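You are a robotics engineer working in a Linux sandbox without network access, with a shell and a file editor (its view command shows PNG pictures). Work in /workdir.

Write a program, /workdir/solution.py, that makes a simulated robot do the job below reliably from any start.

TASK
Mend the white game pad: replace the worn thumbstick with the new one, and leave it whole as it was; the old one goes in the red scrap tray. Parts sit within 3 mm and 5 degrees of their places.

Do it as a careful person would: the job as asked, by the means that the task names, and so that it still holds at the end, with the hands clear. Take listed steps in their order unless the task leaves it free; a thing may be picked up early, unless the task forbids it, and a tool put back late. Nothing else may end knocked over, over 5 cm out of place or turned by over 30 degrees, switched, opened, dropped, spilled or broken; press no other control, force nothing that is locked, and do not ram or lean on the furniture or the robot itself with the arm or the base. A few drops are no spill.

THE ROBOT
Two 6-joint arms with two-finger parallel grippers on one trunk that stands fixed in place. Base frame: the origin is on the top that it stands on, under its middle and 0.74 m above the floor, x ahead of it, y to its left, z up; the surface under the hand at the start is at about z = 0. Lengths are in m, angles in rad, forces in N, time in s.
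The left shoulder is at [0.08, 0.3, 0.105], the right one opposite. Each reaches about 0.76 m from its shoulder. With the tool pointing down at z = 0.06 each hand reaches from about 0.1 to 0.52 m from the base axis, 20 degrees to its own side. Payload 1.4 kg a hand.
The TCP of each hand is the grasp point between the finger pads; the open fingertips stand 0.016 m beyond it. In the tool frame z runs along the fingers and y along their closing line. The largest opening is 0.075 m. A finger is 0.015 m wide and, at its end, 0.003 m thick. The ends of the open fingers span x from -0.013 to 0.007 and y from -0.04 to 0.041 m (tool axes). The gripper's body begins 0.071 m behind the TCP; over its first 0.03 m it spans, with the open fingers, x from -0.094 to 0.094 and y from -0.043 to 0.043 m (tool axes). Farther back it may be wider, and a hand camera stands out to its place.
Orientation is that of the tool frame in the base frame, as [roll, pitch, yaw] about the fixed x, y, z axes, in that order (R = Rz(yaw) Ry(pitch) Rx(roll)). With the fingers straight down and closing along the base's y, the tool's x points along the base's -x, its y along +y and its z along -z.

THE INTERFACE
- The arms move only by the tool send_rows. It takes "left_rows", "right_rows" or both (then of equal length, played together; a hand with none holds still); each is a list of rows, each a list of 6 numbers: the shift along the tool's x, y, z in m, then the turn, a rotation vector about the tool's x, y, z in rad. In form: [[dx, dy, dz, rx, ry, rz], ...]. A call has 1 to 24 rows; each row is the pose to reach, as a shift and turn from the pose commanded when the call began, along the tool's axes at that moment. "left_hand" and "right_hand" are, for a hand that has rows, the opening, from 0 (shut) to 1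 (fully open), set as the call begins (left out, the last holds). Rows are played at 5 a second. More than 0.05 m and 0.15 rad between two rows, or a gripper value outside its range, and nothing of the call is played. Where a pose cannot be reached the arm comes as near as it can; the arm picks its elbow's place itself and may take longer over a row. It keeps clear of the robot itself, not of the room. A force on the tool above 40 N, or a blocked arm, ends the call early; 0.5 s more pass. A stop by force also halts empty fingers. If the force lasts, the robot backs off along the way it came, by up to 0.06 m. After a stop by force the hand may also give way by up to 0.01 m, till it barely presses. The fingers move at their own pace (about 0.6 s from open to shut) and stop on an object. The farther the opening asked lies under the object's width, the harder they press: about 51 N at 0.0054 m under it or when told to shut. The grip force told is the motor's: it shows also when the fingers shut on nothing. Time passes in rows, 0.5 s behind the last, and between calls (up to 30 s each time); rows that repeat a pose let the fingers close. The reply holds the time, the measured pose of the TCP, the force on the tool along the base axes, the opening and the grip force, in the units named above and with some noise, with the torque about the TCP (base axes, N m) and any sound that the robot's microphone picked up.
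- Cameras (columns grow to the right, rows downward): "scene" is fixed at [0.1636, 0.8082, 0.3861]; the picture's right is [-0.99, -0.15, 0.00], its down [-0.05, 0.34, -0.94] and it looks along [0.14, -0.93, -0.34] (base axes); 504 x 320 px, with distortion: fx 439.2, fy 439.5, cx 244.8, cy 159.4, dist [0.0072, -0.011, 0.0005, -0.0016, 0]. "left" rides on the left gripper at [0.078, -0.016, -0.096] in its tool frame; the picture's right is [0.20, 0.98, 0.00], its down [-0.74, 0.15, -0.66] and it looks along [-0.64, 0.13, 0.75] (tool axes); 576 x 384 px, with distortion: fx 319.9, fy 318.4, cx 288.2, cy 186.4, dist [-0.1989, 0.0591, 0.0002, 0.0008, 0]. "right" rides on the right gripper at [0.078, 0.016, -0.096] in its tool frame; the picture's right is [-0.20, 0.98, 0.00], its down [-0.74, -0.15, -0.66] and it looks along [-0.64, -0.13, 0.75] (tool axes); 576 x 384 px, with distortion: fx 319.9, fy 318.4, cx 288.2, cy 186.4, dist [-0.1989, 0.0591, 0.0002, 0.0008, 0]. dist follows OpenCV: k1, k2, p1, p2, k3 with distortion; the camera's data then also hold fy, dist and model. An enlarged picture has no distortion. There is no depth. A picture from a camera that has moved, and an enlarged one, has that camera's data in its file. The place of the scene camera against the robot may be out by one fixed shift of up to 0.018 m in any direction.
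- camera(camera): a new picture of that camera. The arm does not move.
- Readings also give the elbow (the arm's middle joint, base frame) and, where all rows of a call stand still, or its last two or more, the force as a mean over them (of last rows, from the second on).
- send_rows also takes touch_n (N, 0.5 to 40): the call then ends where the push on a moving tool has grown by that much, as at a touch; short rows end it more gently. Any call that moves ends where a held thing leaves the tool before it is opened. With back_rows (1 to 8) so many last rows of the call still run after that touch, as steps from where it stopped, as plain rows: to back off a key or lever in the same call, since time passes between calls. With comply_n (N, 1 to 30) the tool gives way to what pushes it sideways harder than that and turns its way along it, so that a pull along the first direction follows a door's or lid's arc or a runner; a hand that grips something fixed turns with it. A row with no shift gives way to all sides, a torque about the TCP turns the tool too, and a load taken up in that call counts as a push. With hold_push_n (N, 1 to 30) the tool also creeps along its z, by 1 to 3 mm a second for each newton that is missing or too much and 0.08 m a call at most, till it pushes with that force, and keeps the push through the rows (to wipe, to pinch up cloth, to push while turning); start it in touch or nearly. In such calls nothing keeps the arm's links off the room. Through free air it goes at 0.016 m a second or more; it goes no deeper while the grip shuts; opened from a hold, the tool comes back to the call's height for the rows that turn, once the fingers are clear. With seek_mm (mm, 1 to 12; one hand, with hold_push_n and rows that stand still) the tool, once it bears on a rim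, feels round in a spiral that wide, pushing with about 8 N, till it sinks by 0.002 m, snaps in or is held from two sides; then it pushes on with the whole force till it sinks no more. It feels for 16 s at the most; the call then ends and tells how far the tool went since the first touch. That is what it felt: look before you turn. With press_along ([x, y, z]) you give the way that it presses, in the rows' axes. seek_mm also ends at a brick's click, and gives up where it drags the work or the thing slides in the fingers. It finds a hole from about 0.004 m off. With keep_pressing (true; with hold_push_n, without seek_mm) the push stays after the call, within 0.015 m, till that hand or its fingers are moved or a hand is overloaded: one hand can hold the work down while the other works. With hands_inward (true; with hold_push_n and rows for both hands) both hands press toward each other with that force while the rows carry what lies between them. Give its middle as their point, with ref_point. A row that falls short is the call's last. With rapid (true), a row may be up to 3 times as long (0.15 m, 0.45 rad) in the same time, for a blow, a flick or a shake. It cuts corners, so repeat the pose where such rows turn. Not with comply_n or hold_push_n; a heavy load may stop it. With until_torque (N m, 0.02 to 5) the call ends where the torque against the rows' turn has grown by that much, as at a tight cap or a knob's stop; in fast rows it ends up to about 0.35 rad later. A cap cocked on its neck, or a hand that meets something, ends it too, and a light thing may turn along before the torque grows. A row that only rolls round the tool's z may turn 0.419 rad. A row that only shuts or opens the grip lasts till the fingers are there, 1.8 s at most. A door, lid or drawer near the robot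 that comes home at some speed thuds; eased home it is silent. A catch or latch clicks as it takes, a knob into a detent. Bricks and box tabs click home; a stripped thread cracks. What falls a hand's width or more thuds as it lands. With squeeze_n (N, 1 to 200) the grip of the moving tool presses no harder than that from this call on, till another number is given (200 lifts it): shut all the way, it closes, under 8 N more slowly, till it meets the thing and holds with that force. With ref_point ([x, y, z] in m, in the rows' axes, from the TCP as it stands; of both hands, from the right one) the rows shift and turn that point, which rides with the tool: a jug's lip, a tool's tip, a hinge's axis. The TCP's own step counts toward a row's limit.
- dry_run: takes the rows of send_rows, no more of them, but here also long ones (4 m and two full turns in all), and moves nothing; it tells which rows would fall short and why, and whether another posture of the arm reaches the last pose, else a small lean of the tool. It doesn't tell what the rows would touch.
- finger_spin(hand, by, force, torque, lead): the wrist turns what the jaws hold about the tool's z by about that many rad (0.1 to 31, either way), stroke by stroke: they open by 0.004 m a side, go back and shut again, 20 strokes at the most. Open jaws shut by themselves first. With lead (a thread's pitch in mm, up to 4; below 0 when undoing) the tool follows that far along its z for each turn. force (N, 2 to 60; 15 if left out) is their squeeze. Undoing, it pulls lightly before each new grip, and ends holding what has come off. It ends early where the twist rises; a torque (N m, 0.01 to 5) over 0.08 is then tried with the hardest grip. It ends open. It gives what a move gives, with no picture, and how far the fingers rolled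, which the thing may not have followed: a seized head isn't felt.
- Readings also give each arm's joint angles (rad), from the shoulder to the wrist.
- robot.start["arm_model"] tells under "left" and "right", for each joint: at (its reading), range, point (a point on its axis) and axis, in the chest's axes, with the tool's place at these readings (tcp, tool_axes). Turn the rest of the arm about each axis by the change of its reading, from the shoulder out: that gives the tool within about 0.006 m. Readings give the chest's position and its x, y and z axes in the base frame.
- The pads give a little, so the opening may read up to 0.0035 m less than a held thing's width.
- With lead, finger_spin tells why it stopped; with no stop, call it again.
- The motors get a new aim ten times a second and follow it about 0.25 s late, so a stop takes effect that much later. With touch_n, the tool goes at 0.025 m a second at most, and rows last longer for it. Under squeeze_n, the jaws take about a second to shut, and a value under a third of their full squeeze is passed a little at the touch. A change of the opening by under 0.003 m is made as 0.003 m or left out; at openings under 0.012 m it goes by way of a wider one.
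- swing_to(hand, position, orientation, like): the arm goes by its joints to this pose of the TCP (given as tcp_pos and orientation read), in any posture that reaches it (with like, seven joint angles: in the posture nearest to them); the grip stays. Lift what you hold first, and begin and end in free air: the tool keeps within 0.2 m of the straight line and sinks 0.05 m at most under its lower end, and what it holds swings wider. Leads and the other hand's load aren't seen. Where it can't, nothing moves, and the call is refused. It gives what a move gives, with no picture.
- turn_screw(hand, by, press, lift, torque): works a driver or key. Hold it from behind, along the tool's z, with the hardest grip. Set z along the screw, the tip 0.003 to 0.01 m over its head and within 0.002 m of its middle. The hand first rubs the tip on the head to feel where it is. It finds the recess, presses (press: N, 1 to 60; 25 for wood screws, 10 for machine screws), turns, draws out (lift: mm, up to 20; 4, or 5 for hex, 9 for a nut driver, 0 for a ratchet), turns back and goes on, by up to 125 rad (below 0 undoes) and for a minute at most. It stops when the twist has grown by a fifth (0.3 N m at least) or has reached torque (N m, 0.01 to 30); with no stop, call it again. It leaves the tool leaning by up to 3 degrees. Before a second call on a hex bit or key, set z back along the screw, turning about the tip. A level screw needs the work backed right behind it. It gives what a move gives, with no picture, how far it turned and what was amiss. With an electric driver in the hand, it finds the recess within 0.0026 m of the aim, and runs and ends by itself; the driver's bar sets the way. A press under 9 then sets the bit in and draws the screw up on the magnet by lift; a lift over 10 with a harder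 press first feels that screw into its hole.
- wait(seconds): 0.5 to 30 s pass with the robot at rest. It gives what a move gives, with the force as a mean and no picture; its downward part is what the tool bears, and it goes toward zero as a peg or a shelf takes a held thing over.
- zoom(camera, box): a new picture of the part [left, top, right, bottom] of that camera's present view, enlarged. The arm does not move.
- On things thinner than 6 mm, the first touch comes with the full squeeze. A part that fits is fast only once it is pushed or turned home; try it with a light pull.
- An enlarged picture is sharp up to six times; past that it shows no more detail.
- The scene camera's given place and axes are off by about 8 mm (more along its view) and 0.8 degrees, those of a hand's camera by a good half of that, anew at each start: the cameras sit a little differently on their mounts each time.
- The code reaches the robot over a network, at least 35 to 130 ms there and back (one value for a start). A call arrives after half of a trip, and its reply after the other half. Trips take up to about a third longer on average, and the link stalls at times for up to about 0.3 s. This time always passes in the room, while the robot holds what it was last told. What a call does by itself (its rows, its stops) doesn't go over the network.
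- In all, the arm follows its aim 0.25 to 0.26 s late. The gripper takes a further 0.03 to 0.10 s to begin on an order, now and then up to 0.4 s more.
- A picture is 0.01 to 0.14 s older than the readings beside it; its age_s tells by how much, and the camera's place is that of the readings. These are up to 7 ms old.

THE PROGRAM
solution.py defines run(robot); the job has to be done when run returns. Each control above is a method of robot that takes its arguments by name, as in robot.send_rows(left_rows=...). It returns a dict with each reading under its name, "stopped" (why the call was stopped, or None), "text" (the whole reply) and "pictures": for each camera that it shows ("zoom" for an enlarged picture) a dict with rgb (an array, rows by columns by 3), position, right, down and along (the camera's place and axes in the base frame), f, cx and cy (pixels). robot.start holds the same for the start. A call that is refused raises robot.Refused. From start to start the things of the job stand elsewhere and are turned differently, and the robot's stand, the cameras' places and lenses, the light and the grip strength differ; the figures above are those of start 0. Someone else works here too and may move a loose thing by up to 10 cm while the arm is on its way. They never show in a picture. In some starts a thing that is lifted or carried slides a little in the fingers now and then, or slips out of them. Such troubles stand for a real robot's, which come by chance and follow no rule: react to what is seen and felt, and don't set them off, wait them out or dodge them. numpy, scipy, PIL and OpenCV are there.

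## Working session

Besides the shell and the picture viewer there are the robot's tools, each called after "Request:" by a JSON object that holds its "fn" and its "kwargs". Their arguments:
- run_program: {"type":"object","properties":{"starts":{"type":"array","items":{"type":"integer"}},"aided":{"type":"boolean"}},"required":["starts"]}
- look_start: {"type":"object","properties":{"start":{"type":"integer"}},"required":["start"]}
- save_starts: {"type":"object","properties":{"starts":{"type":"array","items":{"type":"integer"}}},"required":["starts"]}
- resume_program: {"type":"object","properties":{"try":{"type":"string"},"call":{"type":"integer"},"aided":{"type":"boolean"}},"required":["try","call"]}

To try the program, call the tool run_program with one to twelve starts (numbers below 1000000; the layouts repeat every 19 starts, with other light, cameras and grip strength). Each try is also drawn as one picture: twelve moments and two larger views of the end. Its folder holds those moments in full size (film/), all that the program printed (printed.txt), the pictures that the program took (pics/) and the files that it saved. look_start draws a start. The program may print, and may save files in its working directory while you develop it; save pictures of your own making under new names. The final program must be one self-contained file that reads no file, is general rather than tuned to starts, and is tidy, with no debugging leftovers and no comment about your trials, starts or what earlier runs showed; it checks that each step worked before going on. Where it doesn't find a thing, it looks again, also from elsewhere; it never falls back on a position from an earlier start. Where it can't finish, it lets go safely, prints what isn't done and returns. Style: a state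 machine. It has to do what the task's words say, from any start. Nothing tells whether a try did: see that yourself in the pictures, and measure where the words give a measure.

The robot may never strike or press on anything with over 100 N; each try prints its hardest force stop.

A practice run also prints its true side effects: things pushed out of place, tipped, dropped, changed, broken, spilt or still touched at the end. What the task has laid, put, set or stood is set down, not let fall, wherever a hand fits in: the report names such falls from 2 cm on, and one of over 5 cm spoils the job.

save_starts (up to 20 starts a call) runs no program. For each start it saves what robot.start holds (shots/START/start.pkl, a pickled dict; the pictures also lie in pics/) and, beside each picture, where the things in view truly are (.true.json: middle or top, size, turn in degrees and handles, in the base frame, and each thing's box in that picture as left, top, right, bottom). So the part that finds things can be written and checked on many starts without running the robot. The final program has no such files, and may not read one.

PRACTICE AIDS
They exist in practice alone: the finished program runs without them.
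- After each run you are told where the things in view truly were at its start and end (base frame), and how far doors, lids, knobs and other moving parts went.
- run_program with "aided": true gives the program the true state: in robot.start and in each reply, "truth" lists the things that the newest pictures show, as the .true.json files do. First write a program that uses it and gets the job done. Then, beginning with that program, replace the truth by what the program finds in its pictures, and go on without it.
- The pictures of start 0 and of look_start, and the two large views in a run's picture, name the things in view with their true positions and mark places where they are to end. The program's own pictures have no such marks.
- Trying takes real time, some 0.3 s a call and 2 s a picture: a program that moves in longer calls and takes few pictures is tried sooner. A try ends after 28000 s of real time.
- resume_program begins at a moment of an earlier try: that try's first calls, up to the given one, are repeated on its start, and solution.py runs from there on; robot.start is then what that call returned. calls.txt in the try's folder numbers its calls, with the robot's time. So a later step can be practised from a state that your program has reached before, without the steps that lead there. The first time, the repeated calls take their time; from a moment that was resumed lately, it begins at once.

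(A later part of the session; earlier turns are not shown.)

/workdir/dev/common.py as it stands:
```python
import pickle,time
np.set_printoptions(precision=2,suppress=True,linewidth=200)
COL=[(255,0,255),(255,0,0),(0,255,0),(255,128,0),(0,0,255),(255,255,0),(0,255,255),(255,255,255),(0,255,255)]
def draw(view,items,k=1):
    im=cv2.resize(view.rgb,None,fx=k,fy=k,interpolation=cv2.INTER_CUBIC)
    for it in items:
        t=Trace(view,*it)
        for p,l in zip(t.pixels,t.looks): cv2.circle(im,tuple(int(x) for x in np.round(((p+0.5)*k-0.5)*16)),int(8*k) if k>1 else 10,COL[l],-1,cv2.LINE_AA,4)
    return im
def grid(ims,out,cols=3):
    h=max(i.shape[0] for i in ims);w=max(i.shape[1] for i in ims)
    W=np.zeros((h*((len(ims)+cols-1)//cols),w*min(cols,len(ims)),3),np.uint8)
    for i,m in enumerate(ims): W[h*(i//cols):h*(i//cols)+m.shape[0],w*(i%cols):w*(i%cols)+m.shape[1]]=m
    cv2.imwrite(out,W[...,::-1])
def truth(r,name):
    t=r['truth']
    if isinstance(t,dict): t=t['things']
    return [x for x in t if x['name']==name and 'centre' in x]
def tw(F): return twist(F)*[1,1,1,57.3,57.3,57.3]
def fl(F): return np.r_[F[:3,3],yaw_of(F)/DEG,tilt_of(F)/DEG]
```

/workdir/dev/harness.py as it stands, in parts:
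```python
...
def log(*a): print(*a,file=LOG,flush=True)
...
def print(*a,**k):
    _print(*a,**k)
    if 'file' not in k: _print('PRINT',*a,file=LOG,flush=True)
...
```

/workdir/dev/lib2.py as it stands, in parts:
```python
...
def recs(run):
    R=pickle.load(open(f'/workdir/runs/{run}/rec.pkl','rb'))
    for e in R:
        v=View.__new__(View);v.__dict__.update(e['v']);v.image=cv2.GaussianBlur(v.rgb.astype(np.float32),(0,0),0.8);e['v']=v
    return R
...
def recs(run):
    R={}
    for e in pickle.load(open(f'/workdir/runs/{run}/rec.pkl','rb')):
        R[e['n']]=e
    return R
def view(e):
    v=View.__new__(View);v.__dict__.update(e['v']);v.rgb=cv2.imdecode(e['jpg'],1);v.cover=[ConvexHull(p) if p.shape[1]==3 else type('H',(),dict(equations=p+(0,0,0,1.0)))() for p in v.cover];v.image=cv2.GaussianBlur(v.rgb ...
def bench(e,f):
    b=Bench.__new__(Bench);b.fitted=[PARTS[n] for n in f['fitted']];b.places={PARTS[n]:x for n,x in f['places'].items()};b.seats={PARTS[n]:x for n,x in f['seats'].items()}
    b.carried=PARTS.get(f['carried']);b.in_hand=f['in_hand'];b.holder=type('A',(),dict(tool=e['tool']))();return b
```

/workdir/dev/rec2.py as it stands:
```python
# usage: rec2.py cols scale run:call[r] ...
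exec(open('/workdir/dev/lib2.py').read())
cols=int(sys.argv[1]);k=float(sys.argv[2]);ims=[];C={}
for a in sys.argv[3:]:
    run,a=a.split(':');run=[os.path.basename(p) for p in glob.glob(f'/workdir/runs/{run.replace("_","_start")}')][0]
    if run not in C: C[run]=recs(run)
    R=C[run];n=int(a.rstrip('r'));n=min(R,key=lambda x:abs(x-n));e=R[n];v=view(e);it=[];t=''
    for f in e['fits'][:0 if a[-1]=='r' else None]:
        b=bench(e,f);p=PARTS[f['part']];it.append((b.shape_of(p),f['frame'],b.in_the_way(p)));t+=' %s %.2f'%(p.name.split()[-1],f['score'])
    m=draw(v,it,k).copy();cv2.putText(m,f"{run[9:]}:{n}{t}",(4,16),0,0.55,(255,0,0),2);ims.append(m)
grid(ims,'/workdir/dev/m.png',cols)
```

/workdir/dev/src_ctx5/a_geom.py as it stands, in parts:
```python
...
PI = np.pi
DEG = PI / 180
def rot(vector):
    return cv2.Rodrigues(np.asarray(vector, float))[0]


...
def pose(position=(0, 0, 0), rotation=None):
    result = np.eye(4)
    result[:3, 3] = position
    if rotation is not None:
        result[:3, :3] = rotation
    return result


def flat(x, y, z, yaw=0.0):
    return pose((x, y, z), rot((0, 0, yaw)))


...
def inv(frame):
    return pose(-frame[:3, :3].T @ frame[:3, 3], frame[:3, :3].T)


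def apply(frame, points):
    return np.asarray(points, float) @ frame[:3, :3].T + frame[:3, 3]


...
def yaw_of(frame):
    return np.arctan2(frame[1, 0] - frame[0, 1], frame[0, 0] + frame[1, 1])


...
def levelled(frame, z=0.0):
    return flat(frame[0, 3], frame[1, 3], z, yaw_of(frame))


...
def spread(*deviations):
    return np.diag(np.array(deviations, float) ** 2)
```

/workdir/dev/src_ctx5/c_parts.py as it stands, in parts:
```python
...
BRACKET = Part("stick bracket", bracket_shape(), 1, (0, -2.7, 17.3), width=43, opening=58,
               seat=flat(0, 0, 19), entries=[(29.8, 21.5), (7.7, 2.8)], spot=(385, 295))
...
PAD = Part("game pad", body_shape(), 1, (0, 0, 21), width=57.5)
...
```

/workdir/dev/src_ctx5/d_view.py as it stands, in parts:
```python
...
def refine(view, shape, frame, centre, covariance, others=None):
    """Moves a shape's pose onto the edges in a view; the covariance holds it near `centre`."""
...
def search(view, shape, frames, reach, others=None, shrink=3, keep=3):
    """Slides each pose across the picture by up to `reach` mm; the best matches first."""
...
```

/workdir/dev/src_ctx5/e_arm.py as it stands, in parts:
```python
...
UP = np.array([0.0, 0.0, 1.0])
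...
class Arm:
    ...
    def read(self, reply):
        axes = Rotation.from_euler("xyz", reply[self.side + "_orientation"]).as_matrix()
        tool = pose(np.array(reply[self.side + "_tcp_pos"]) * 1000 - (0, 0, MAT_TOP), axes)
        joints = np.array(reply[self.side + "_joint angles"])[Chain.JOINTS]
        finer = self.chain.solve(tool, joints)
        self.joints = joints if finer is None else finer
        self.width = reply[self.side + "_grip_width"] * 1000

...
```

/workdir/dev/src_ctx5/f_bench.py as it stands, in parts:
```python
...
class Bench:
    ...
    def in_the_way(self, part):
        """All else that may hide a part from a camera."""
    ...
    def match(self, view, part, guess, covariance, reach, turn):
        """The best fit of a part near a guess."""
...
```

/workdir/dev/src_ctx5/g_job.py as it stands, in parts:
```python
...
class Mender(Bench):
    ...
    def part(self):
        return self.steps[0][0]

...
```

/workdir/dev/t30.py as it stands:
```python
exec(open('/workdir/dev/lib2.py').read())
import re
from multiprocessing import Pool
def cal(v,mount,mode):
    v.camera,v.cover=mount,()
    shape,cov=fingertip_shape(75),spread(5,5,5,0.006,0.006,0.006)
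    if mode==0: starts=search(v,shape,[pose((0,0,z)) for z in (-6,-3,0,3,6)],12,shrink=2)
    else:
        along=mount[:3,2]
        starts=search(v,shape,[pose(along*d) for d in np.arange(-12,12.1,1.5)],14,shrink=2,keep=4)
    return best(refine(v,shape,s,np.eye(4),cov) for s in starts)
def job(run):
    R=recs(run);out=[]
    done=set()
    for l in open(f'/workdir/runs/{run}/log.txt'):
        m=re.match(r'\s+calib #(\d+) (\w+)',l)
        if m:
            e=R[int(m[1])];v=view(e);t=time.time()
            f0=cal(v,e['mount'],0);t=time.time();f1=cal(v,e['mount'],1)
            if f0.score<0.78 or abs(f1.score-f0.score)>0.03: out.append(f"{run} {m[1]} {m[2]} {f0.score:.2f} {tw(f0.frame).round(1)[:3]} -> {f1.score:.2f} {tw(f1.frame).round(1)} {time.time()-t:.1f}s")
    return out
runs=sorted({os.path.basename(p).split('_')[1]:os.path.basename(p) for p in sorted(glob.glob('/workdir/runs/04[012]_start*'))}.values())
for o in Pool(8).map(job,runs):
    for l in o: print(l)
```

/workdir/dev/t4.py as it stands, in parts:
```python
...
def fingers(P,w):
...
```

```bash
cd /workdir && python3 dev/lg.py 042_start52 0 900 | grep -A0 -E 'bracket' | cut -c1-300 | head -3; python3 dev/lg.py 042_start54 0 900 | grep -E 'bracket' | cut -c1-300 | head -3;  for s in 52 54; do grep -n -B22 -A4 -m1 "held thing left" runs/042_start$s/log.txt | tr -s ' ' | cut -c1-150; echo; done
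```

```text
[172] stick bracket aside: g179 c211 <call 213 send_rows [] stopped in row 7 (left hand): the held thing left the tool; the commanded pose is now the measured one> <PRINT Trouble in state 'carry': the left arm was stopped: stopped in row 7 (left hand): the held thing left the tool; the commanded pos
[193] stick bracket aside: g200 c223 landx8
[342] stick bracket onto its seat: g345 c357 f361 <call 366 send_rows [] stopped in row 7 (left hand): the held thing left the tool; the commanded pose is now the measured one> <PRINT Trouble in state 'fit': the left arm was stopped: stopped in row 7 (left hand): the held thing left the tool; the co
207- land [ 0.4 0.7 1.3 0.1 0.3 -0.2] lead [-10. 24. 8. -17. -19. -17.]
208- land [ 0.6 0.1 -0.5 0.1 0.5 0. ] lead [ -9. 21. 12. -22. -18. -16.]
209- land [-1.1 -0.1 -1.4 -0. -0.3 0. ] lead [ -9. 22. 13. -22. -18. -16.]
210- land [ 1.6 -0.1 0.6 0.1 0.2 -0.1] lead [ -9. 24. 10. -21. -17. -16.]
211- land [ 0.3 -0.5 0.9 0. -0.1 0.2] lead [-10. 25. 7. -19. -17. -16.]
212- INHAND bracket 0.79 [-0.4 0.1 0.6 0.1 0.4 -0. ]
213- #201 l pad 0.71 len 42 d [ 0.3 0.1 0. 0.1 -0.1 0.1]
214- MEASURE [-2. -0.3 13.2 0.1 1.4 -0.2]
215- land [-0.3 0.5 -0.4 -0.1 0.1 -0.1] lead [ -9. 23. 10. -21. -17. -16.]
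216- INHAND bracket 0.80 [ 0.4 -0.1 -0.6 -0. -0.4 0. ]
217- #204 l pad 0.71 len 42 d [-0.2 -0.2 -0.1 0. 0. 0. ]
218- MEASURE [-0.2 0.8 13.4 0.1 0.6 0.1]
219- land [ 0.9 0.2 0.2 -0. -0.1 0.1] lead [ -9. 25. 6. -19. -18. -15.]
220- INHAND bracket 0.79 [-0. 0. -0. 0.1 -0. 0.1]
221- #207 l pad 0.71 len 43 d [-0.1 0.3 0. 0. -0. -0.1]
222- MEASURE [-1.9 0. 13.2 0.2 0.8 0. ]
223- from z 50.7
224- dip -18 z 65.8 [ 2.8 -2.1 -1.3]
225- INHAND bracket 0.78 [ 0.1 0.1 -0.3 0.3 -0. -0.1]
226- #211 l pad 0.70 len 40 d [-0.4 0.5 -0.1 -0. 0.1 0.1]
227- MEASURE [-0.9 0.6 39.2 0.4 -0.1 0.2]
228-[211] CARRY ('stick bracket', 'aside') t=370 real=617
229: call 213 send_rows [] stopped in row 7 (left hand): the held thing left the tool; the commanded pose is now the measured one
230-PRINT Trouble in state 'carry': the left arm was stopped: stopped in row 7 (left hand): the held thing left the tool; the commanded pose is now th
231-[213] RECOVER ('stick bracket', 'aside') t=375 real=622
232- grip (58,) w 57.8
233-[216] LOCATE ('stick bracket', 'aside') t=380 real=625

363- #345 l bracket 0.75 len 100 d [-1.8 4.1 -4.9 -0.1 -0.1 0.3]
364-[345] GRASP ('stick bracket', 'onto its seat') t=594 real=898
365- land [ 0.2 -0.8 -2.1 0.1 0.2 0. ] lead [-13. 22. 19. -22. -24. -20.]
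366- #347 l bracket 0.73 len 100 d [ 1.7 -1.1 0.5 0.3 -0. -0.3]
367- land [ 1.2 -0.6 -1.1 -0.1 -0. -0.2] lead [-12. 25. 17. -22. -24. -21.]
368- #349 l bracket 0.72 len 100 d [ 0.1 0.2 -0.2 0. -0. 0. ]
369- land [-0.4 -0.5 -1.5 -0.2 -0.1 0. ] lead [-14. 26. 17. -23. -25. -23.]
370- #351 l bracket 0.73 len 100 d [ 0. -0.2 0.1 0.1 -0. -0. ]
371- land [-2. 1.1 -1.6 -0.1 -0.4 -0.1] lead [-13. 26. 21. -24. -24. -23.]
372- #353 l bracket 0.71 len 100 d [ 0. 0.1 0.2 0.1 -0. 0.1]
373- land [-0.4 0.5 -1. 0.1 -0. -0.2] lead [-13. 25. 24. -26. -24. -24.]
374- #355 l bracket 0.69 len 100 d [-0.1 -0.2 -0.3 -0. 0.1 -0.1]
375- grip (0, 45) w 42.9
376-[357] CARRY ('stick bracket', 'onto its seat') t=611 real=919
377- #360 l pad 0.63 len 41 d [-1.1 1.4 5.7 -0. 0. 0.2]
378- INHAND bracket 0.63 [-0.4 -0.1 -4.8 -0.2 -2.1 -0. ]
379-[361] FIT ('stick bracket', 'onto its seat') t=617 real=928
380- land [-0.6 0.8 3.8 0.2 -0. 0.2] lead [-11. 24. 19. -20. -22. -20.]
381- land [ 0.7 0. 2.3 -0.1 0.3 0. ] lead [-11. 23. 16. -18. -22. -20.]
382- INHAND bracket 0.72 [-0.2 0. -0.3 0.1 0.8 0.1]
383- #365 l pad 0.76 len 42 d [ 0.1 -0.2 -0. 0. -0. -0. ]
384- MEASURE [-0.3 0.2 30.8 0.1 0.2 0.1]
385: call 366 send_rows [] stopped in row 7 (left hand): the held thing left the tool; the commanded pose is now the measured one
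386-PRINT Trouble in state 'fit': the left arm was stopped: stopped in row 7 (left hand): the held thing left the tool; the commanded pose is now the 
387-[366] RECOVER ('stick bracket', 'onto its seat') t=625 real=937
388- grip (58,) w 58.0
389-[369] LOCATE ('stick bracket', 'onto its seat') t=629 real=940
```

```bash
cd /workdir && for d in runs/042_start*; do echo -n "$(basename $d): "; grep -h INHAND $d/log.txt | tr -d '[]' | awk '{ if ($6<-1.5 || $6>1.5) printf "%s %s(%s %s %s|%s %s %s); ", $2,$3,$4,$5,$6,$7,$8,$9}' | cut -c1-420; echo; done
```

```text
042_start33: plate 0.79(0.3 0. -3.1|0. -1.1 0.); 

042_start34: 
042_start39: 
042_start47: 
042_start48: 
042_start49: 
042_start51: 
042_start52: 
042_start53: cap 0.99(-0.3 1.4 -1.6|-2.3 -0. -0.); 

042_start54: plate 0.79(1.1 0. -11.7|0. -3.3 -0.); bracket 0.63(-0.4 -0.1 -4.8|-0.2 -2.1 -0.); 

042_start55: plate 0.81(0.3 -0.1 -5.3|-0.2 -1.6 0.); 

042_start56: 
```

```bash
cd /workdir && cat dev/t24.py; sed -n '209,218p' runs/042_start52/calls.txt; python3 dev/rec2.py 3 0.75 042_52:210r 042_52:217r 042_52:221r 042_54:359r 042_54:364r 042_54:371r; ls runs/042_start52/film | head -20
```

```text
exec(open('/workdir/dev/lib2.py').read())
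run=os.path.basename(glob.glob('/workdir/runs/'+sys.argv[1].replace('_','_start'))[0]);R=recs(run)
for n in sorted(R):
    if int(sys.argv[2])<=n<=int(sys.argv[3]):
        e=R[n];print(n,e['side'],e['tool'][:3,3].round(1),'tilt %.1f'%(180-tilt_of(e['tool'])/DEG),'w %.1f'%e['width'],[(f['part'].split()[-1],round(f['score'],2),fl(f['frame']).round(1).tolist()) for f in e['fits']])
209 370.1 s send_rows
210 370.2 s zoom
211 370.5 s zoom
212 372.3 s send_rows
213 375.2 s send_rows
214 376.1 s send_rows
215 377.8 s send_rows
216 379.6 s send_rows
217 381.5 s send_rows
218 382.4 s swing_to
00_0s.png
01_66s.png
02_120s.png
03_170s.png
04_278s.png
05_429s.png
06_686s.png
07_897s.png
08_1131s.png
09_1334s.png
10_1659s.png
11_2033s.png
```

View /workdir/dev/m.png

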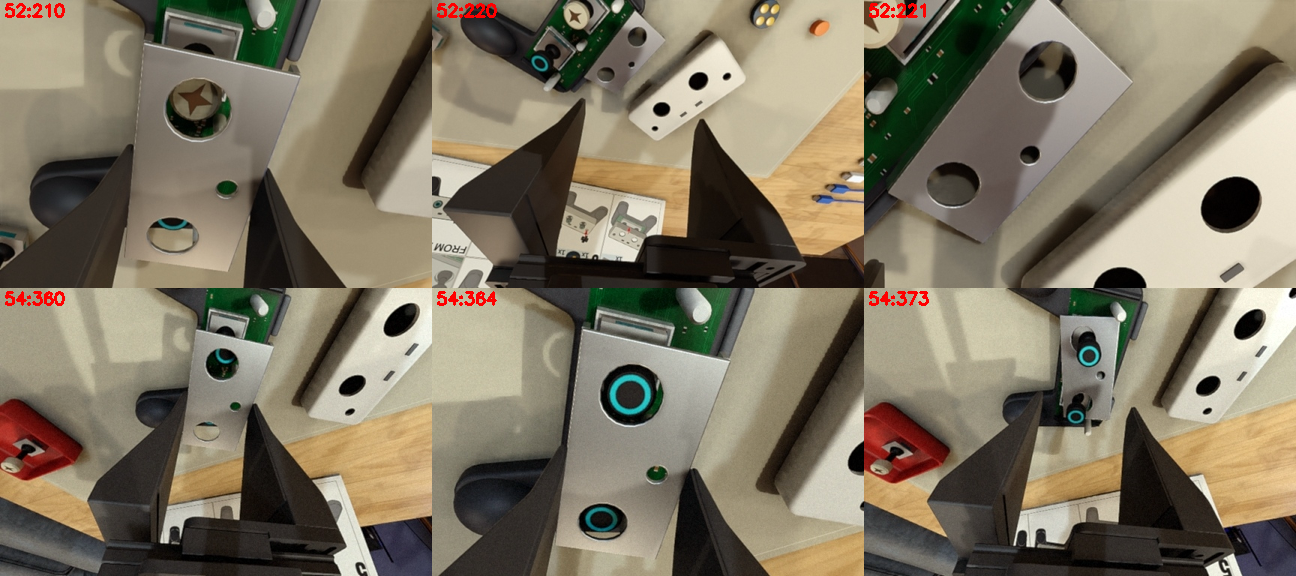

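View /workdir/runs/042_start52/film.png

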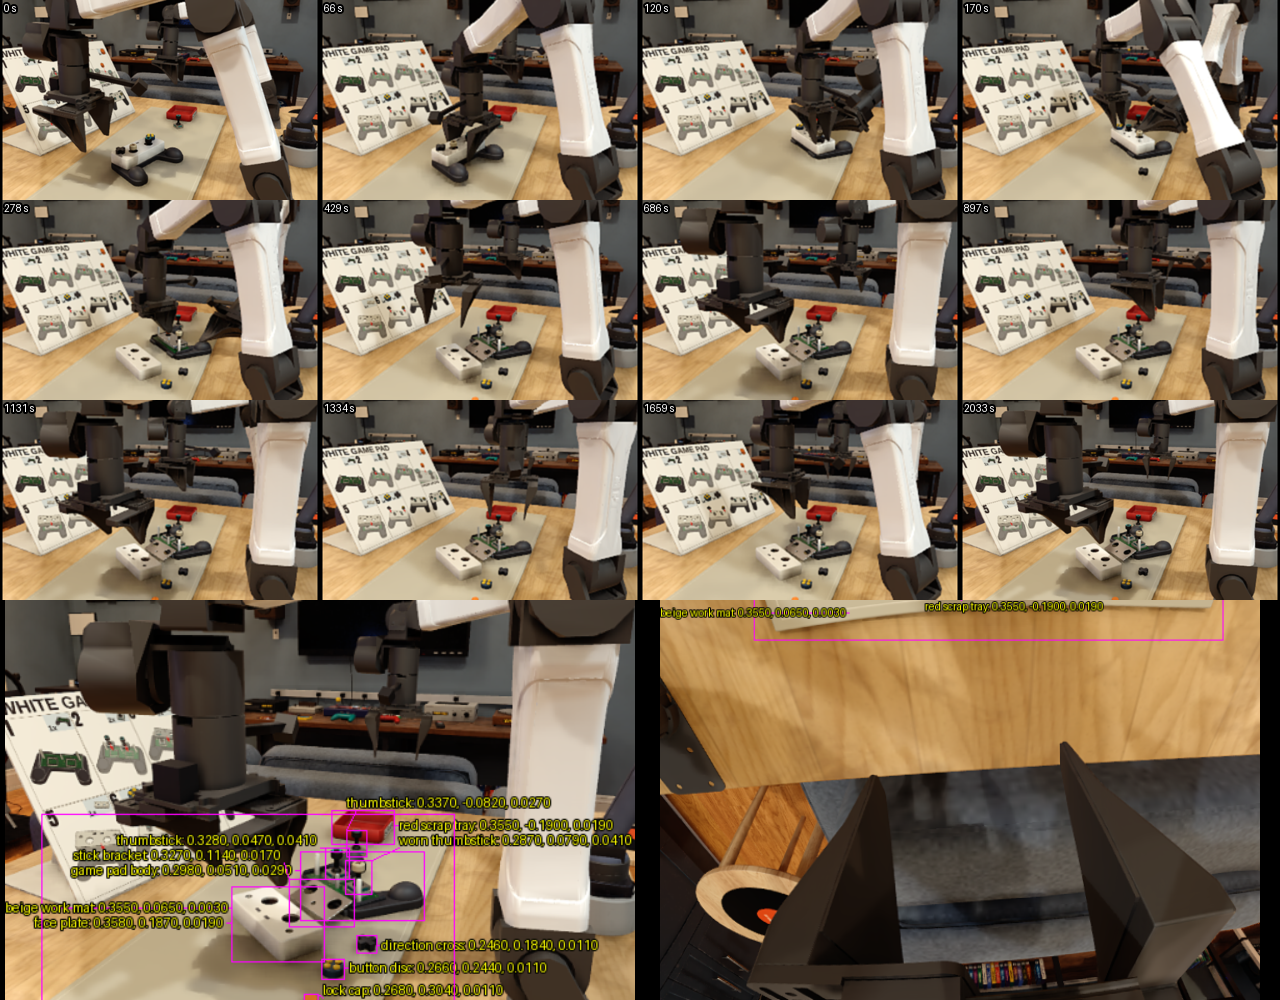

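```bash
cd /workdir
for s in 48 51 55; do grep -B7 -m1 "not in the fingers" runs/042_start$s/log.txt | tr -s ' ' | cut -c1-150; echo; done
```

```text
 INHAND cap 0.98 [ 0. -0. 0. -0. 0. 0.]
 #386 l pad 0.71 len 86 d [-0.1 0.3 -0.2 0. 0. -0. ]
 MEASURE [ 0.9 -0. 9.1 0.1 -1. -0.1]
 from z 54.7
 dip 13.7 z 44.2 [-5.3 2.9 3.8]
 #388 l cap 0.00 len 0 d [0. 0. 0. 0. 0. 0.]
 #388 l cap 0.00 len 0 d [0. 0. 0. 0. 0. 0.]
PRINT Trouble in state 'fit': the lock cap is not in the fingers as it should be

 land [ 0.4 0.9 -0.3 -0.1 -0.1 -0. ] lead [-12. 20. 16. -30. -13. -19.]
 #349 l cap 0.88 len 100 d [-0.1 -0.3 0.2 -0.1 -0. -0. ]
 grip (0, 45) w 11.8
[351] CARRY ('lock cap', 'onto its seat') t=598 real=886
 #354 l pad 0.66 len 92 d [ 1.8 1.5 4.4 0.4 -0.5 -0.1]
 #355 l cap 0.98 len 32 d [-0.2 0.2 5.3 -0.6 -0.2 0. ]
 #355 l cap 0.98 len 32 d [-0.3 0.1 10.2 -0.8 -0.2 0. ]
PRINT Trouble in state 'carry': the lock cap is not in the fingers as it should be

 land [-0.4 -0.2 -0.3 -0.4 -0. -0.2] lead [-10. 15. 18. -28. -16. -16.]
 #322 l cap 0.73 len 100 d [ 0.8 -0.3 0.5 0. -0.2 -0.1]
 grip (0, 45) w 11.9
[324] CARRY ('lock cap', 'onto its seat') t=523 real=767
 #327 l pad 0.63 len 90 d [ 0.4 -0.5 3.1 0.1 -0.1 -0.2]
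 #328 l cap 0.98 len 34 d [-0.3 0.6 4.9 -0.7 0.1 0. ]
 #328 l cap 0.98 len 34 d [-0.2 0.6 9.8 -0.8 0.1 0. ]
PRINT Trouble in state 'carry': the lock cap is not in the fingers as it should be
```

```bash
cd /workdir && python3 dev/rec2.py 3 0.75 042_48:385r 042_48:387r 042_48:388r 042_51:355 042_55:328 042_53:342r; python3 dev/lg.py 042_start53 0 900 | grep cap | cut -c1-200
```

```text
[150] lock cap aside: g153 c168 landx2
[318] lock cap onto its seat: g321 c327 f331 <OFF lock cap [0.2 0.5 0.1 0.3 0. 0.]> p352 <call 360 send_rows ['heard: snap'] None> <OFF lock cap [0.3 0.1 -0.9 -0.1 -0.1 -0.]> landx11
```

View /workdir/dev/m.png

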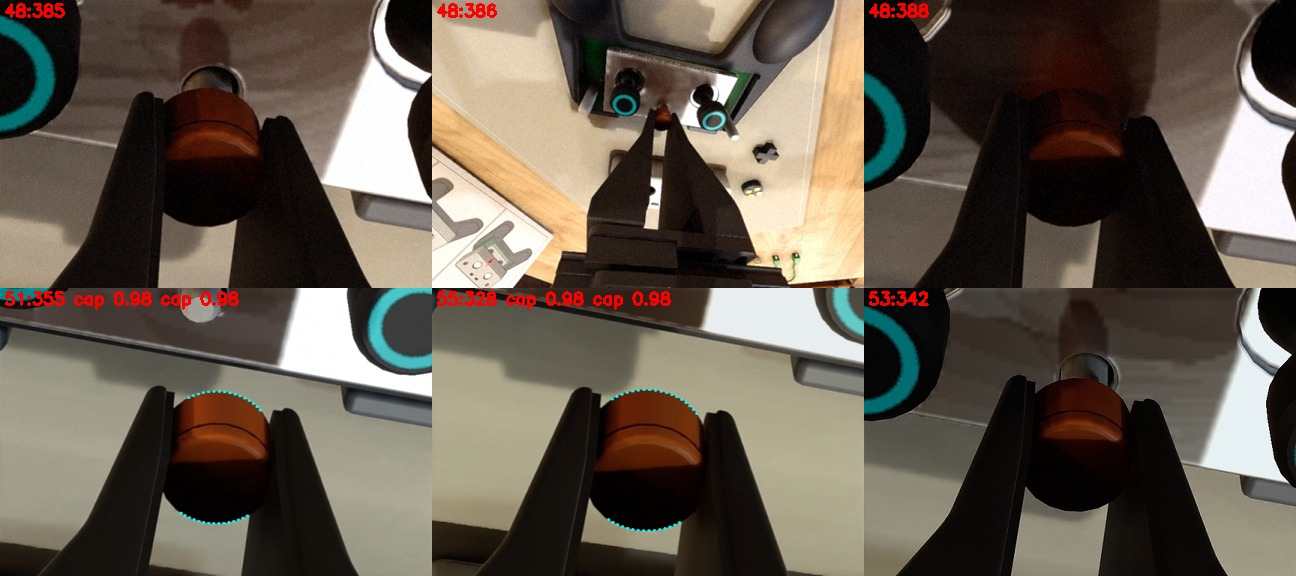

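```bash
cd /workdir && python3 dev/t24.py 042_52 216 260 | cut -c1-170 | head -24; python3 dev/t24.py 042_54 366 400 | cut -c1-170 | head -14; sed -n '276,283p' src/f_bench.py; sed -n '1,42p' src/e_arm.py
```

```text
220 left [332.  140.8 131. ] tilt 0.1 w 74.6 []
221 left [332.  140.8 131. ] tilt 0.1 w 74.6 [('bracket', np.float64(0.33), [331.0, 149.5, -8.5, -118.5, 1.1])]
222 left [332.  140.8 131. ] tilt 0.1 w 74.6 [('bracket', np.float64(0.32), [336.9, 137.0, -5.7, -151.2, 0.8])]
223 left [332.  140.8 131. ] tilt 0.1 w 74.6 [('bracket', np.float64(0.38), [334.9, 121.5, -1.4, -28.8, 0.0])]
224 left [332.  140.8 131. ] tilt 0.1 w 74.6 [('bracket', np.float64(0.33), [328.0, 110.6, -0.4, 148.2, 0.1])]
226 left [369.9 239.6 131.1] tilt 0.4 w 74.6 []
227 left [369.9 239.6 131.1] tilt 0.4 w 74.6 [('bracket', np.float64(0.23), [367.5, 120.3, -0.3, -95.4, 0.1])]
228 left [369.9 239.6 131.1] tilt 0.4 w 74.6 [('bracket', np.float64(0.17), [366.9, 137.8, -7.1, -156.9, 0.5])]
229 left [369.9 239.6 131.1] tilt 0.4 w 74.6 [('bracket', np.float64(0.2), [374.1, 70.4, -3.0, -68.9, 0.3])]
230 left [369.9 239.6 131.1] tilt 0.4 w 74.6 [('bracket', np.float64(0.22), [346.7, 119.8, -3.6, 101.0, 0.5])]
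232 left [250.1 214.7 130.5] tilt 0.6 w 74.6 []
233 left [250.1 214.7 130.5] tilt 0.6 w 74.6 [('bracket', np.float64(0.13), [274.9, 201.6, 8.6, 15.6, 1.1])]
234 left [250.1 214.7 130.5] tilt 0.6 w 74.6 [('bracket', np.float64(0.15), [332.8, 153.4, 3.9, 149.9, 0.8])]
235 left [250.1 214.7 130.5] tilt 0.6 w 74.6 [('bracket', np.float64(0.2), [307.8, 118.6, 11.2, 1.5, 1.8])]
236 left [250.1 214.7 130.5] tilt 0.6 w 74.6 [('bracket', np.float64(0.2), [276.8, 178.9, 10.2, -35.1, 1.6])]
238 left [248.5 110.2 126.8] tilt 0.9 w 74.6 []
239 left [248.5 110.2 126.8] tilt 0.9 w 74.6 [('bracket', np.float64(0.28), [334.3, 128.1, 2.8, -26.6, 0.3])]
240 left [248.5 110.2 126.8] tilt 0.9 w 74.6 [('bracket', np.float64(0.24), [320.1, 109.6, 2.5, -78.5, 0.3])]
241 left [248.5 110.2 126.8] tilt 0.9 w 74.6 [('bracket', np.float64(0.23), [367.0, 136.1, -4.9, 60.1, 0.8])]
242 left [248.5 110.2 126.8] tilt 0.9 w 74.6 [('bracket', np.float64(0.25), [339.7, 141.4, -8.5, -152.9, 1.2])]
244 left [260.4 149.5 129.8] tilt 0.1 w 74.6 []
245 left [260.4 149.5 129.8] tilt 0.1 w 74.6 [('bracket', np.float64(0.29), [323.2, 117.8, 17.2, 142.4, 1.9])]
246 left [260.4 149.5 129.8] tilt 0.1 w 74.6 [('bracket', np.float64(0.43), [339.5, 125.3, -0.5, -31.4, 0.1])]
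247 left [260.4 149.5 129.8] tilt 0.1 w 74.6 [('bracket', np.float64(0.23), [331.8, 151.6, 2.9, -121.2, 0.6])]
373 left [324.   76.3  93.6] tilt 0.8 w 58.0 [('pad', np.float64(0.56), [326.1, 78.8, -1.2, -34.8, 0.5])]
374 left [325.   76.2  94.7] tilt 0.6 w 58.0 [('bracket', np.float64(0.3), [327.4, 78.7, 18.7, -34.7, 1.9])]
376 left [249.8 111.7 131.1] tilt 0.4 w 74.9 []
377 left [249.8 111.7 131.1] tilt 0.4 w 74.9 [('bracket', np.float64(0.15), [370.0, 155.9, 3.2, 171.6, 0.5])]
378 left [249.8 111.7 131.1] tilt 0.4 w 74.9 [('bracket', np.float64(0.17), [331.3, 117.1, 13.9, -174.8, 2.7])]
379 left [249.8 111.7 131.1] tilt 0.4 w 74.9 [('bracket', np.float64(0.36), [273.2, 66.2, 4.6, 135.7, 0.8])]
380 left [249.8 111.7 131.1] tilt 0.4 w 74.9 [('bracket', np.float64(0.17), [405.7, 212.6, -4.6, -86.4, 0.9])]
382 left [260.7 149.6 129.4] tilt 0.2 w 74.9 []
383 left [260.7 149.6 129.4] tilt 0.2 w 74.9 [('bracket', np.float64(0.1), [355.2, -2.9, 0.6, -61.3, 0.1])]
384 left [260.7 149.6 129.4] tilt 0.2 w 74.9 [('bracket', np.float64(0.55), [362.8, 9.1, -11.2, -88.1, 1.7])]
385 left [260.7 149.6 129.4] tilt 0.2 w 74.9 [('bracket', np.float64(0.67), [276.1, 97.4, 1.7, -133.8, 0.4])]
386 left [260.7 149.6 129.4] tilt 0.2 w 74.9 [('bracket', np.float64(0.17), [346.0, 9.8, -5.0, 105.9, 0.7])]
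388 left [249.1   9.5 130.8] tilt 0.3 w 74.9 []
389 left [249.1   9.5 130.8] tilt 0.3 w 74.9 [('bracket', np.float64(0.16), [367.0, 91.4, -1.5, -62.7, 1.5])]
            raise Trouble("the right fingers have slid off the game pad")

    def let_pad_go(self):
        if self.pressing is not None:
            arm, self.pressing = self.right, None
            arm.strain(arm.links, (-6, -3, 0))
            away = self.places[PAD][:3, :3] @ (0, -1, 0)
            arm.go(shifted(arm.tool, 25 * UP + 10 * away), shifted(arm.tool, 65 * UP + 110 * away))
# --------------------------------------------------------------------------
# The arms.  Their joints are springs with dry friction, and their readings
# are off by some degrees: moves are planned in joint space with the friction
# allowed for, and every sighting of a thing lying flat corrects the readings.
# The world is the base frame, lifted to the top of the mat.
# --------------------------------------------------------------------------
MAT_TOP = 6.0
UP = np.array([0.0, 0.0, 1.0])
STIFFNESS = np.array([80, 80, 80, 10, 10, 10]) * 1000.0  # N mm / rad
FRICTION = np.array([9.5, 25, 19, 24, 18, 16]) / 1000  # lag of a moving link behind its aim, rad
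PLAY = np.array([3, 2, 1, 3, 2.5, 1.2]) / 1000  # a motor leads its link by up to this
PLAY_RATE = np.array([0.75, 0.08, 0.05, 0.12, 0.15, 0.09])
RUN_UP = np.array([8, -20, -25, 26, 16, 16]) / 1000  # moves every joint, but the tool only upwards
SHOULDER = np.eye(6)[1]  # this joint alone moves a hand near the mat almost plumb


class Trouble(Exception):
    """Something did not go as planned; the message says what."""


class Stopped(Trouble):
    """The robot ended a move early."""


class Chain:
    """Forward and inverse kinematics of one arm."""

    JOINTS = [0, 1, 3, 4, 5, 6]

    def __init__(self, model, chest):
        origin = np.array(chest) * 1000 - (0, 0, MAT_TOP)
        self.rest = np.array(model["at"])[self.JOINTS]
        self.low, self.high = np.array(model["range"])[self.JOINTS].T
        self.points = np.array(model["point"])[self.JOINTS] * 1000 + origin
        self.axes = unit(np.array(model["axis"])[self.JOINTS])
        axes = Rotation.from_matrix(np.array(model["tool_axes"]).T).as_matrix()
        self.tool = pose(np.array(model["tcp"]) * 1000 + origin, axes)

    def motion(self, joints):
        """The tool's pose, and its shift and turn (base axes) for each joint."""
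        frame, axes, points = np.eye(4), np.empty((6, 3)), np.empty((6, 3))
        for i, (axis, point) in enumerate(zip(self.axes, self.points)):
```

```bash
cd /workdir && cat > dev/t31.py <<'E'
exec(open('/workdir/dev/lib2.py').read())
def attitudes(near,part,tilts,turn):
    for tilt in tilts:
        for way in np.linspace(0,2*PI,int(2*PI*np.sin(tilt)/0.27)+1,endpoint=False):
            for yaw in np.arange(-turn,turn+0.01,0.2):
                yield rot(tilt*np.array([np.cos(way),np.sin(way),0]))@rot((yaw_of(near)+yaw)*UP)
def rummage(b,v,part,near):
    mid=(part.low+part.high)/2;c=apply(near,mid)
    frames=[pose(np.r_[c[:2],z]-R@mid,R) for R in attitudes(near,part,np.array([0,15,30,45])*DEG,0.6) for z in (8,24,40,56)]
    t=time.time();others=b.in_the_way(part)
    st=search(v,part.shape,frames,50,others,shrink=3,keep=30);t1=time.time()
    cov=spread(8,8,8,0.15,0.15,0.15)
    fits=[refine(v,part.shape,s,s,cov,others) for s in st]
    fits=[refine(v,part.shape,f.frame,f.frame,cov,others) for f in sorted(fits,key=lambda f:-f.score*min(f.share/0.7,1))[:8]]
    fits.sort(key=lambda f:-f.score*min(f.share/0.7,1))
    print(len(frames),'%.1f %.1f'%(t1-t,time.time()-t1))
    for f in fits[:5]: print('   %.2f %.2f'%(f.score,f.share),fl(f.frame).round(1))
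    return fits[0]
ims=[]
for run,n,k,near in (('042_start52',220,221,flat(345,130,0,-35*DEG)),('042_start52',244,245,flat(345,130,0,-35*DEG)),('042_start52',238,239,flat(345,130,0,-35*DEG)),('042_start54',373,373,flat(325,78,0,-35*DEG)),('042_start54',376,377,flat(325,78,0,-35*DEG)),('042_start54',382,383,flat(325,78,0,-35*DEG))):
    R=recs(run);e=R[n];v=view(e);b=bench(R[k],R[k]['fits'][0])
    if BRACKET in b.fitted: b.fitted.remove(BRACKET)
    g=b.places[PAD];f=b.match(v,PAD,g,spread(15,15,10,.05,.05,.08),40,0.12);print(run,n,'pad %.2f'%f.score,fl(f.frame).round(1))
    v.camera=levelled(g)@inv(f.frame)@v.camera
    f=rummage(b,v,BRACKET,near)
    ims.append(draw(v,[(BRACKET.shape,f.frame,b.in_the_way(BRACKET))]))
grid(ims,'/workdir/dev/m.png',2)
E
OMP_NUM_THREADS=1 python3 dev/t31.py
```

```text
042_start52 220 pad 0.63 [321.   71.7  -2.4 -36.5   0.7]
1036 11.3 2.5
   0.81 1.00 [335.1 119.6   2.7 -32.2  19.6]
   0.81 1.00 [334.9 119.6   3.2 -32.1  19.8]
   0.81 1.00 [334.6 119.5   4.  -32.   20.2]
   0.80 0.99 [335.8 119.7   1.1 -32.4  18.6]
   0.80 0.99 [336.  119.7   0.4 -32.5  18.3]
042_start52 244 pad 0.63 [323.6  76.4  -4.7 -36.6   0.3]
1036 10.2 1.9
   0.86 0.84 [334.3 119.5   3.9 -31.8  18.8]
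   0.85 0.84 [333.  120.3   6.9 -31.9  22.4]
   0.85 0.84 [332.8 120.5   7.3 -31.8  22.5]
   0.82 0.83 [331.6 121.3   9.8 -31.9  24.8]
   0.69 0.81 [325.5 125.9  22.4 -31.4  34.2]
042_start52 238 pad 0.69 [321.6  75.3  -4.2 -36.7   0.2]
1036 9.5 2.1
   0.91 1.00 [308.2 152.1  26.6 -36.3  56.1]
   0.91 1.00 [311.5 159.8  14.3 -47.7  56. ]
   0.90 1.00 [304.9 156.5  24.1 -47.8  55.9]
   0.88 1.00 [311.3 159.9  14.4 -36.2  56. ]
   0.88 1.00 [304.8 156.7  24.  -59.4  56. ]
042_start54 373 pad 0.48 [325.9  78.7  -1.  -34.8   0.9]
1036 13.9 2.7
   0.82 0.82 [324.9  81.2  25.9 -24.6  11.6]
   0.82 0.82 [325.   81.   25.6 -24.8  10.9]
   0.82 0.82 [325.   81.   25.6 -24.8  10.8]
   0.82 0.82 [325.   80.9  25.5 -24.9  10.6]
   0.82 0.82 [325.   80.9  25.5 -24.9  10.6]
042_start54 376 pad 0.49 [329.3  80.7  -0.9 -34.9   0.5]
1036 10.7 2.5
   0.68 0.72 [324.7  80.7  27.7 -25.    8.3]
   0.64 0.72 [320.8  80.4  32.  -25.4   6.3]
   0.62 0.76 [325.   81.2  27.4 -24.5  11.2]
   0.49 0.66 [319.8  76.8  31.9 -35.8  12.1]
   0.45 0.67 [281.8  96.1  19.3 -20.7  44.8]
042_start54 382 pad 0.50 [330.1  80.9  -0.9 -34.8   0.2]
1036 11.3 2.3
   0.60 0.70 [270.1  88.3  27.8 -60.1  55.4]
   0.72 0.57 [277.5  96.8  26.2  -0.7  55.8]
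   0.55 0.84 [267.5  88.1  26.9 -71.5  55.8]
   0.53 0.94 [278.4  96.5  26.2 -12.2  55.5]
   0.50 0.88 [336.3  58.6  56.1 -68.6  44.7]
```

View /workdir/dev/m.png

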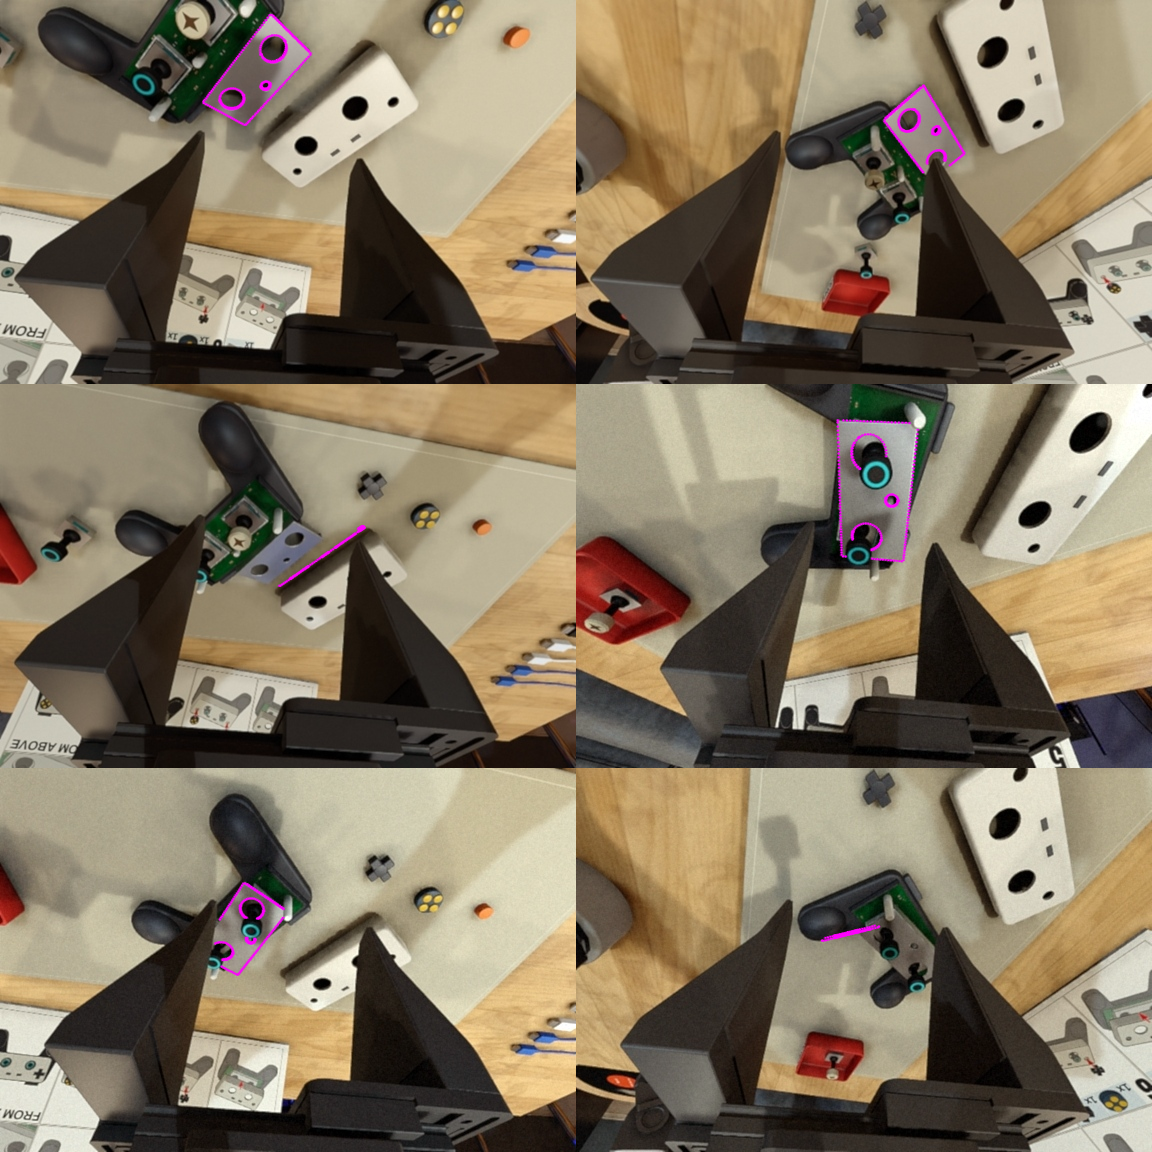

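```bash
cd /workdir && cat > dev/t32.py <<'E'
import re,glob,sys,numpy as np,collections
np.set_printoptions(precision=1,suppress=True,linewidth=200)
D=collections.defaultdict(list)
for r in sys.argv[1:]:
  for f in glob.glob(f'/workdir/runs/{r}_start*/log.txt'):
    L=open(f).read().split('\n');prev=''
    for i,l in enumerate(L):
        m=re.match(r'\s+OFF (.*?) (\[.*\]|None)',l)
        if m:
            nxt=L[i+1].split()[1] if L[i+1].startswith('[') else '?'
            if m[2]=='None': print(f[14:25],m[1],'None');continue
            sc=float(re.search(r' (\d\.\d\d) len',L[i-1])[1])
            D[m[1],nxt].append(np.r_[np.array(m[2][1:-1].split(),float),sc*100])
for k,v in sorted(D.items()):
    v=np.array(v);print(k,len(v),'\n   min',v.min(0),'\n   max',v.max(0))
E
python3 dev/t32.py 041 042
```

```text
041_start47 lock cap None
041_start47 lock cap None
041_start47 lock cap None
041_start47 lock cap None
041_start47 lock cap None
041_start33 button disc None
041_start33 button disc None
041_start33 button disc None
041_start33 button disc None
042_start54 stick bracket None
042_start54 stick bracket None
042_start54 stick bracket None
042_start54 stick bracket None
('button disc', 'NEXT') 16 
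   min [-0.2 -0.2 -1.1 -0.9 -0.9 -0.7 76. ] 
   max [ 0.1  0.1 -0.3  0.3  0.4  0.1 87. ]
('button disc', 'PRESS') 16 
   min [-0.3 -0.2 -0.4 -0.9 -1.  -0.6 72. ] 
   max [ 0.1  0.3  0.4  0.8  0.1 -0.  84. ]
('direction cross', 'NEXT') 17 
   min [-0.6 -0.2 -0.6 -1.2 -1.9 -0.7 64. ] 
   max [ 0.1  0.1  0.7  0.5  0.6  1.  79. ]
('direction cross', 'PLAN') 5 
   min [-0.  -0.  -0.4 -0.7  0.3 -0.8 65. ] 
   max [ 0.2  0.1 -0.2 -0.4  0.8  1.  78. ]
('direction cross', 'PRESS') 17 
   min [-0.1 -0.1 -0.2 -1.7 -0.6 -0.9 69. ] 
   max [ 0.5  0.4  0.2 -0.1  0.3  0.9 74. ]
('face plate', 'NEXT') 17 
   min [-0.3  0.1 -0.5 -0.1 -0.7 -0.3 68. ] 
   max [ 0.2  0.4  0.4  0.9  0.6  0.3 77. ]
('face plate', 'PRESS') 17 
   min [-0.3 -0.3 -0.3 -0.8 -0.1 -0.1 77. ] 
   max [ 0.2 -0.1  0.3 -0.1  0.6  0.1 87. ]
('lock cap', 'INSPECT') 1 
   min [-0.7  0.2  0.6 -0.  -0.2 -0.  81. ] 
   max [-0.7  0.2  0.6 -0.  -0.2 -0.  81. ]
('lock cap', 'NEXT') 17 
   min [-0.3 -0.1 -0.9 -0.3 -0.8 -0.3 59. ] 
   max [ 0.3  0.3  0.4  0.2  0.3  0.2 97. ]
('lock cap', 'PRESS') 14 
   min [-0.6 -0.1 -0.1 -0.5 -0.9 -0.2 60. ] 
   max [ 0.2  0.5  0.6  0.3  0.2  0.2 87. ]
('new thumbstick', 'INSPECT') 2 
   min [ 0.1  0.3 -0.2  0.4 -0.3  0.1 72. ] 
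   max [ 0.3  0.3 -0.1  0.5 -0.3  0.1 73. ]
('new thumbstick', 'NEXT') 20 
   min [ 0.  -0.3 -0.8 -0.4 -0.3 -0.5 70. ] 
   max [ 0.6  0.6 -0.1  0.7  0.1  0.1 77. ]
('new thumbstick', 'PRESS') 2 
   min [ 0.5  0.3  0.   0.6 -0.5 -0.6 70. ] 
   max [ 0.6  0.4  0.1  0.6 -0.5 -0.4 71. ]
('stick bracket', 'NEXT') 18 
   min [-0.4 -0.4 -1.5 -0.8 -1.  -0.6 71. ] 
   max [ 0.2  0.5 -0.7  0.7  0.   0.2 84. ]
```

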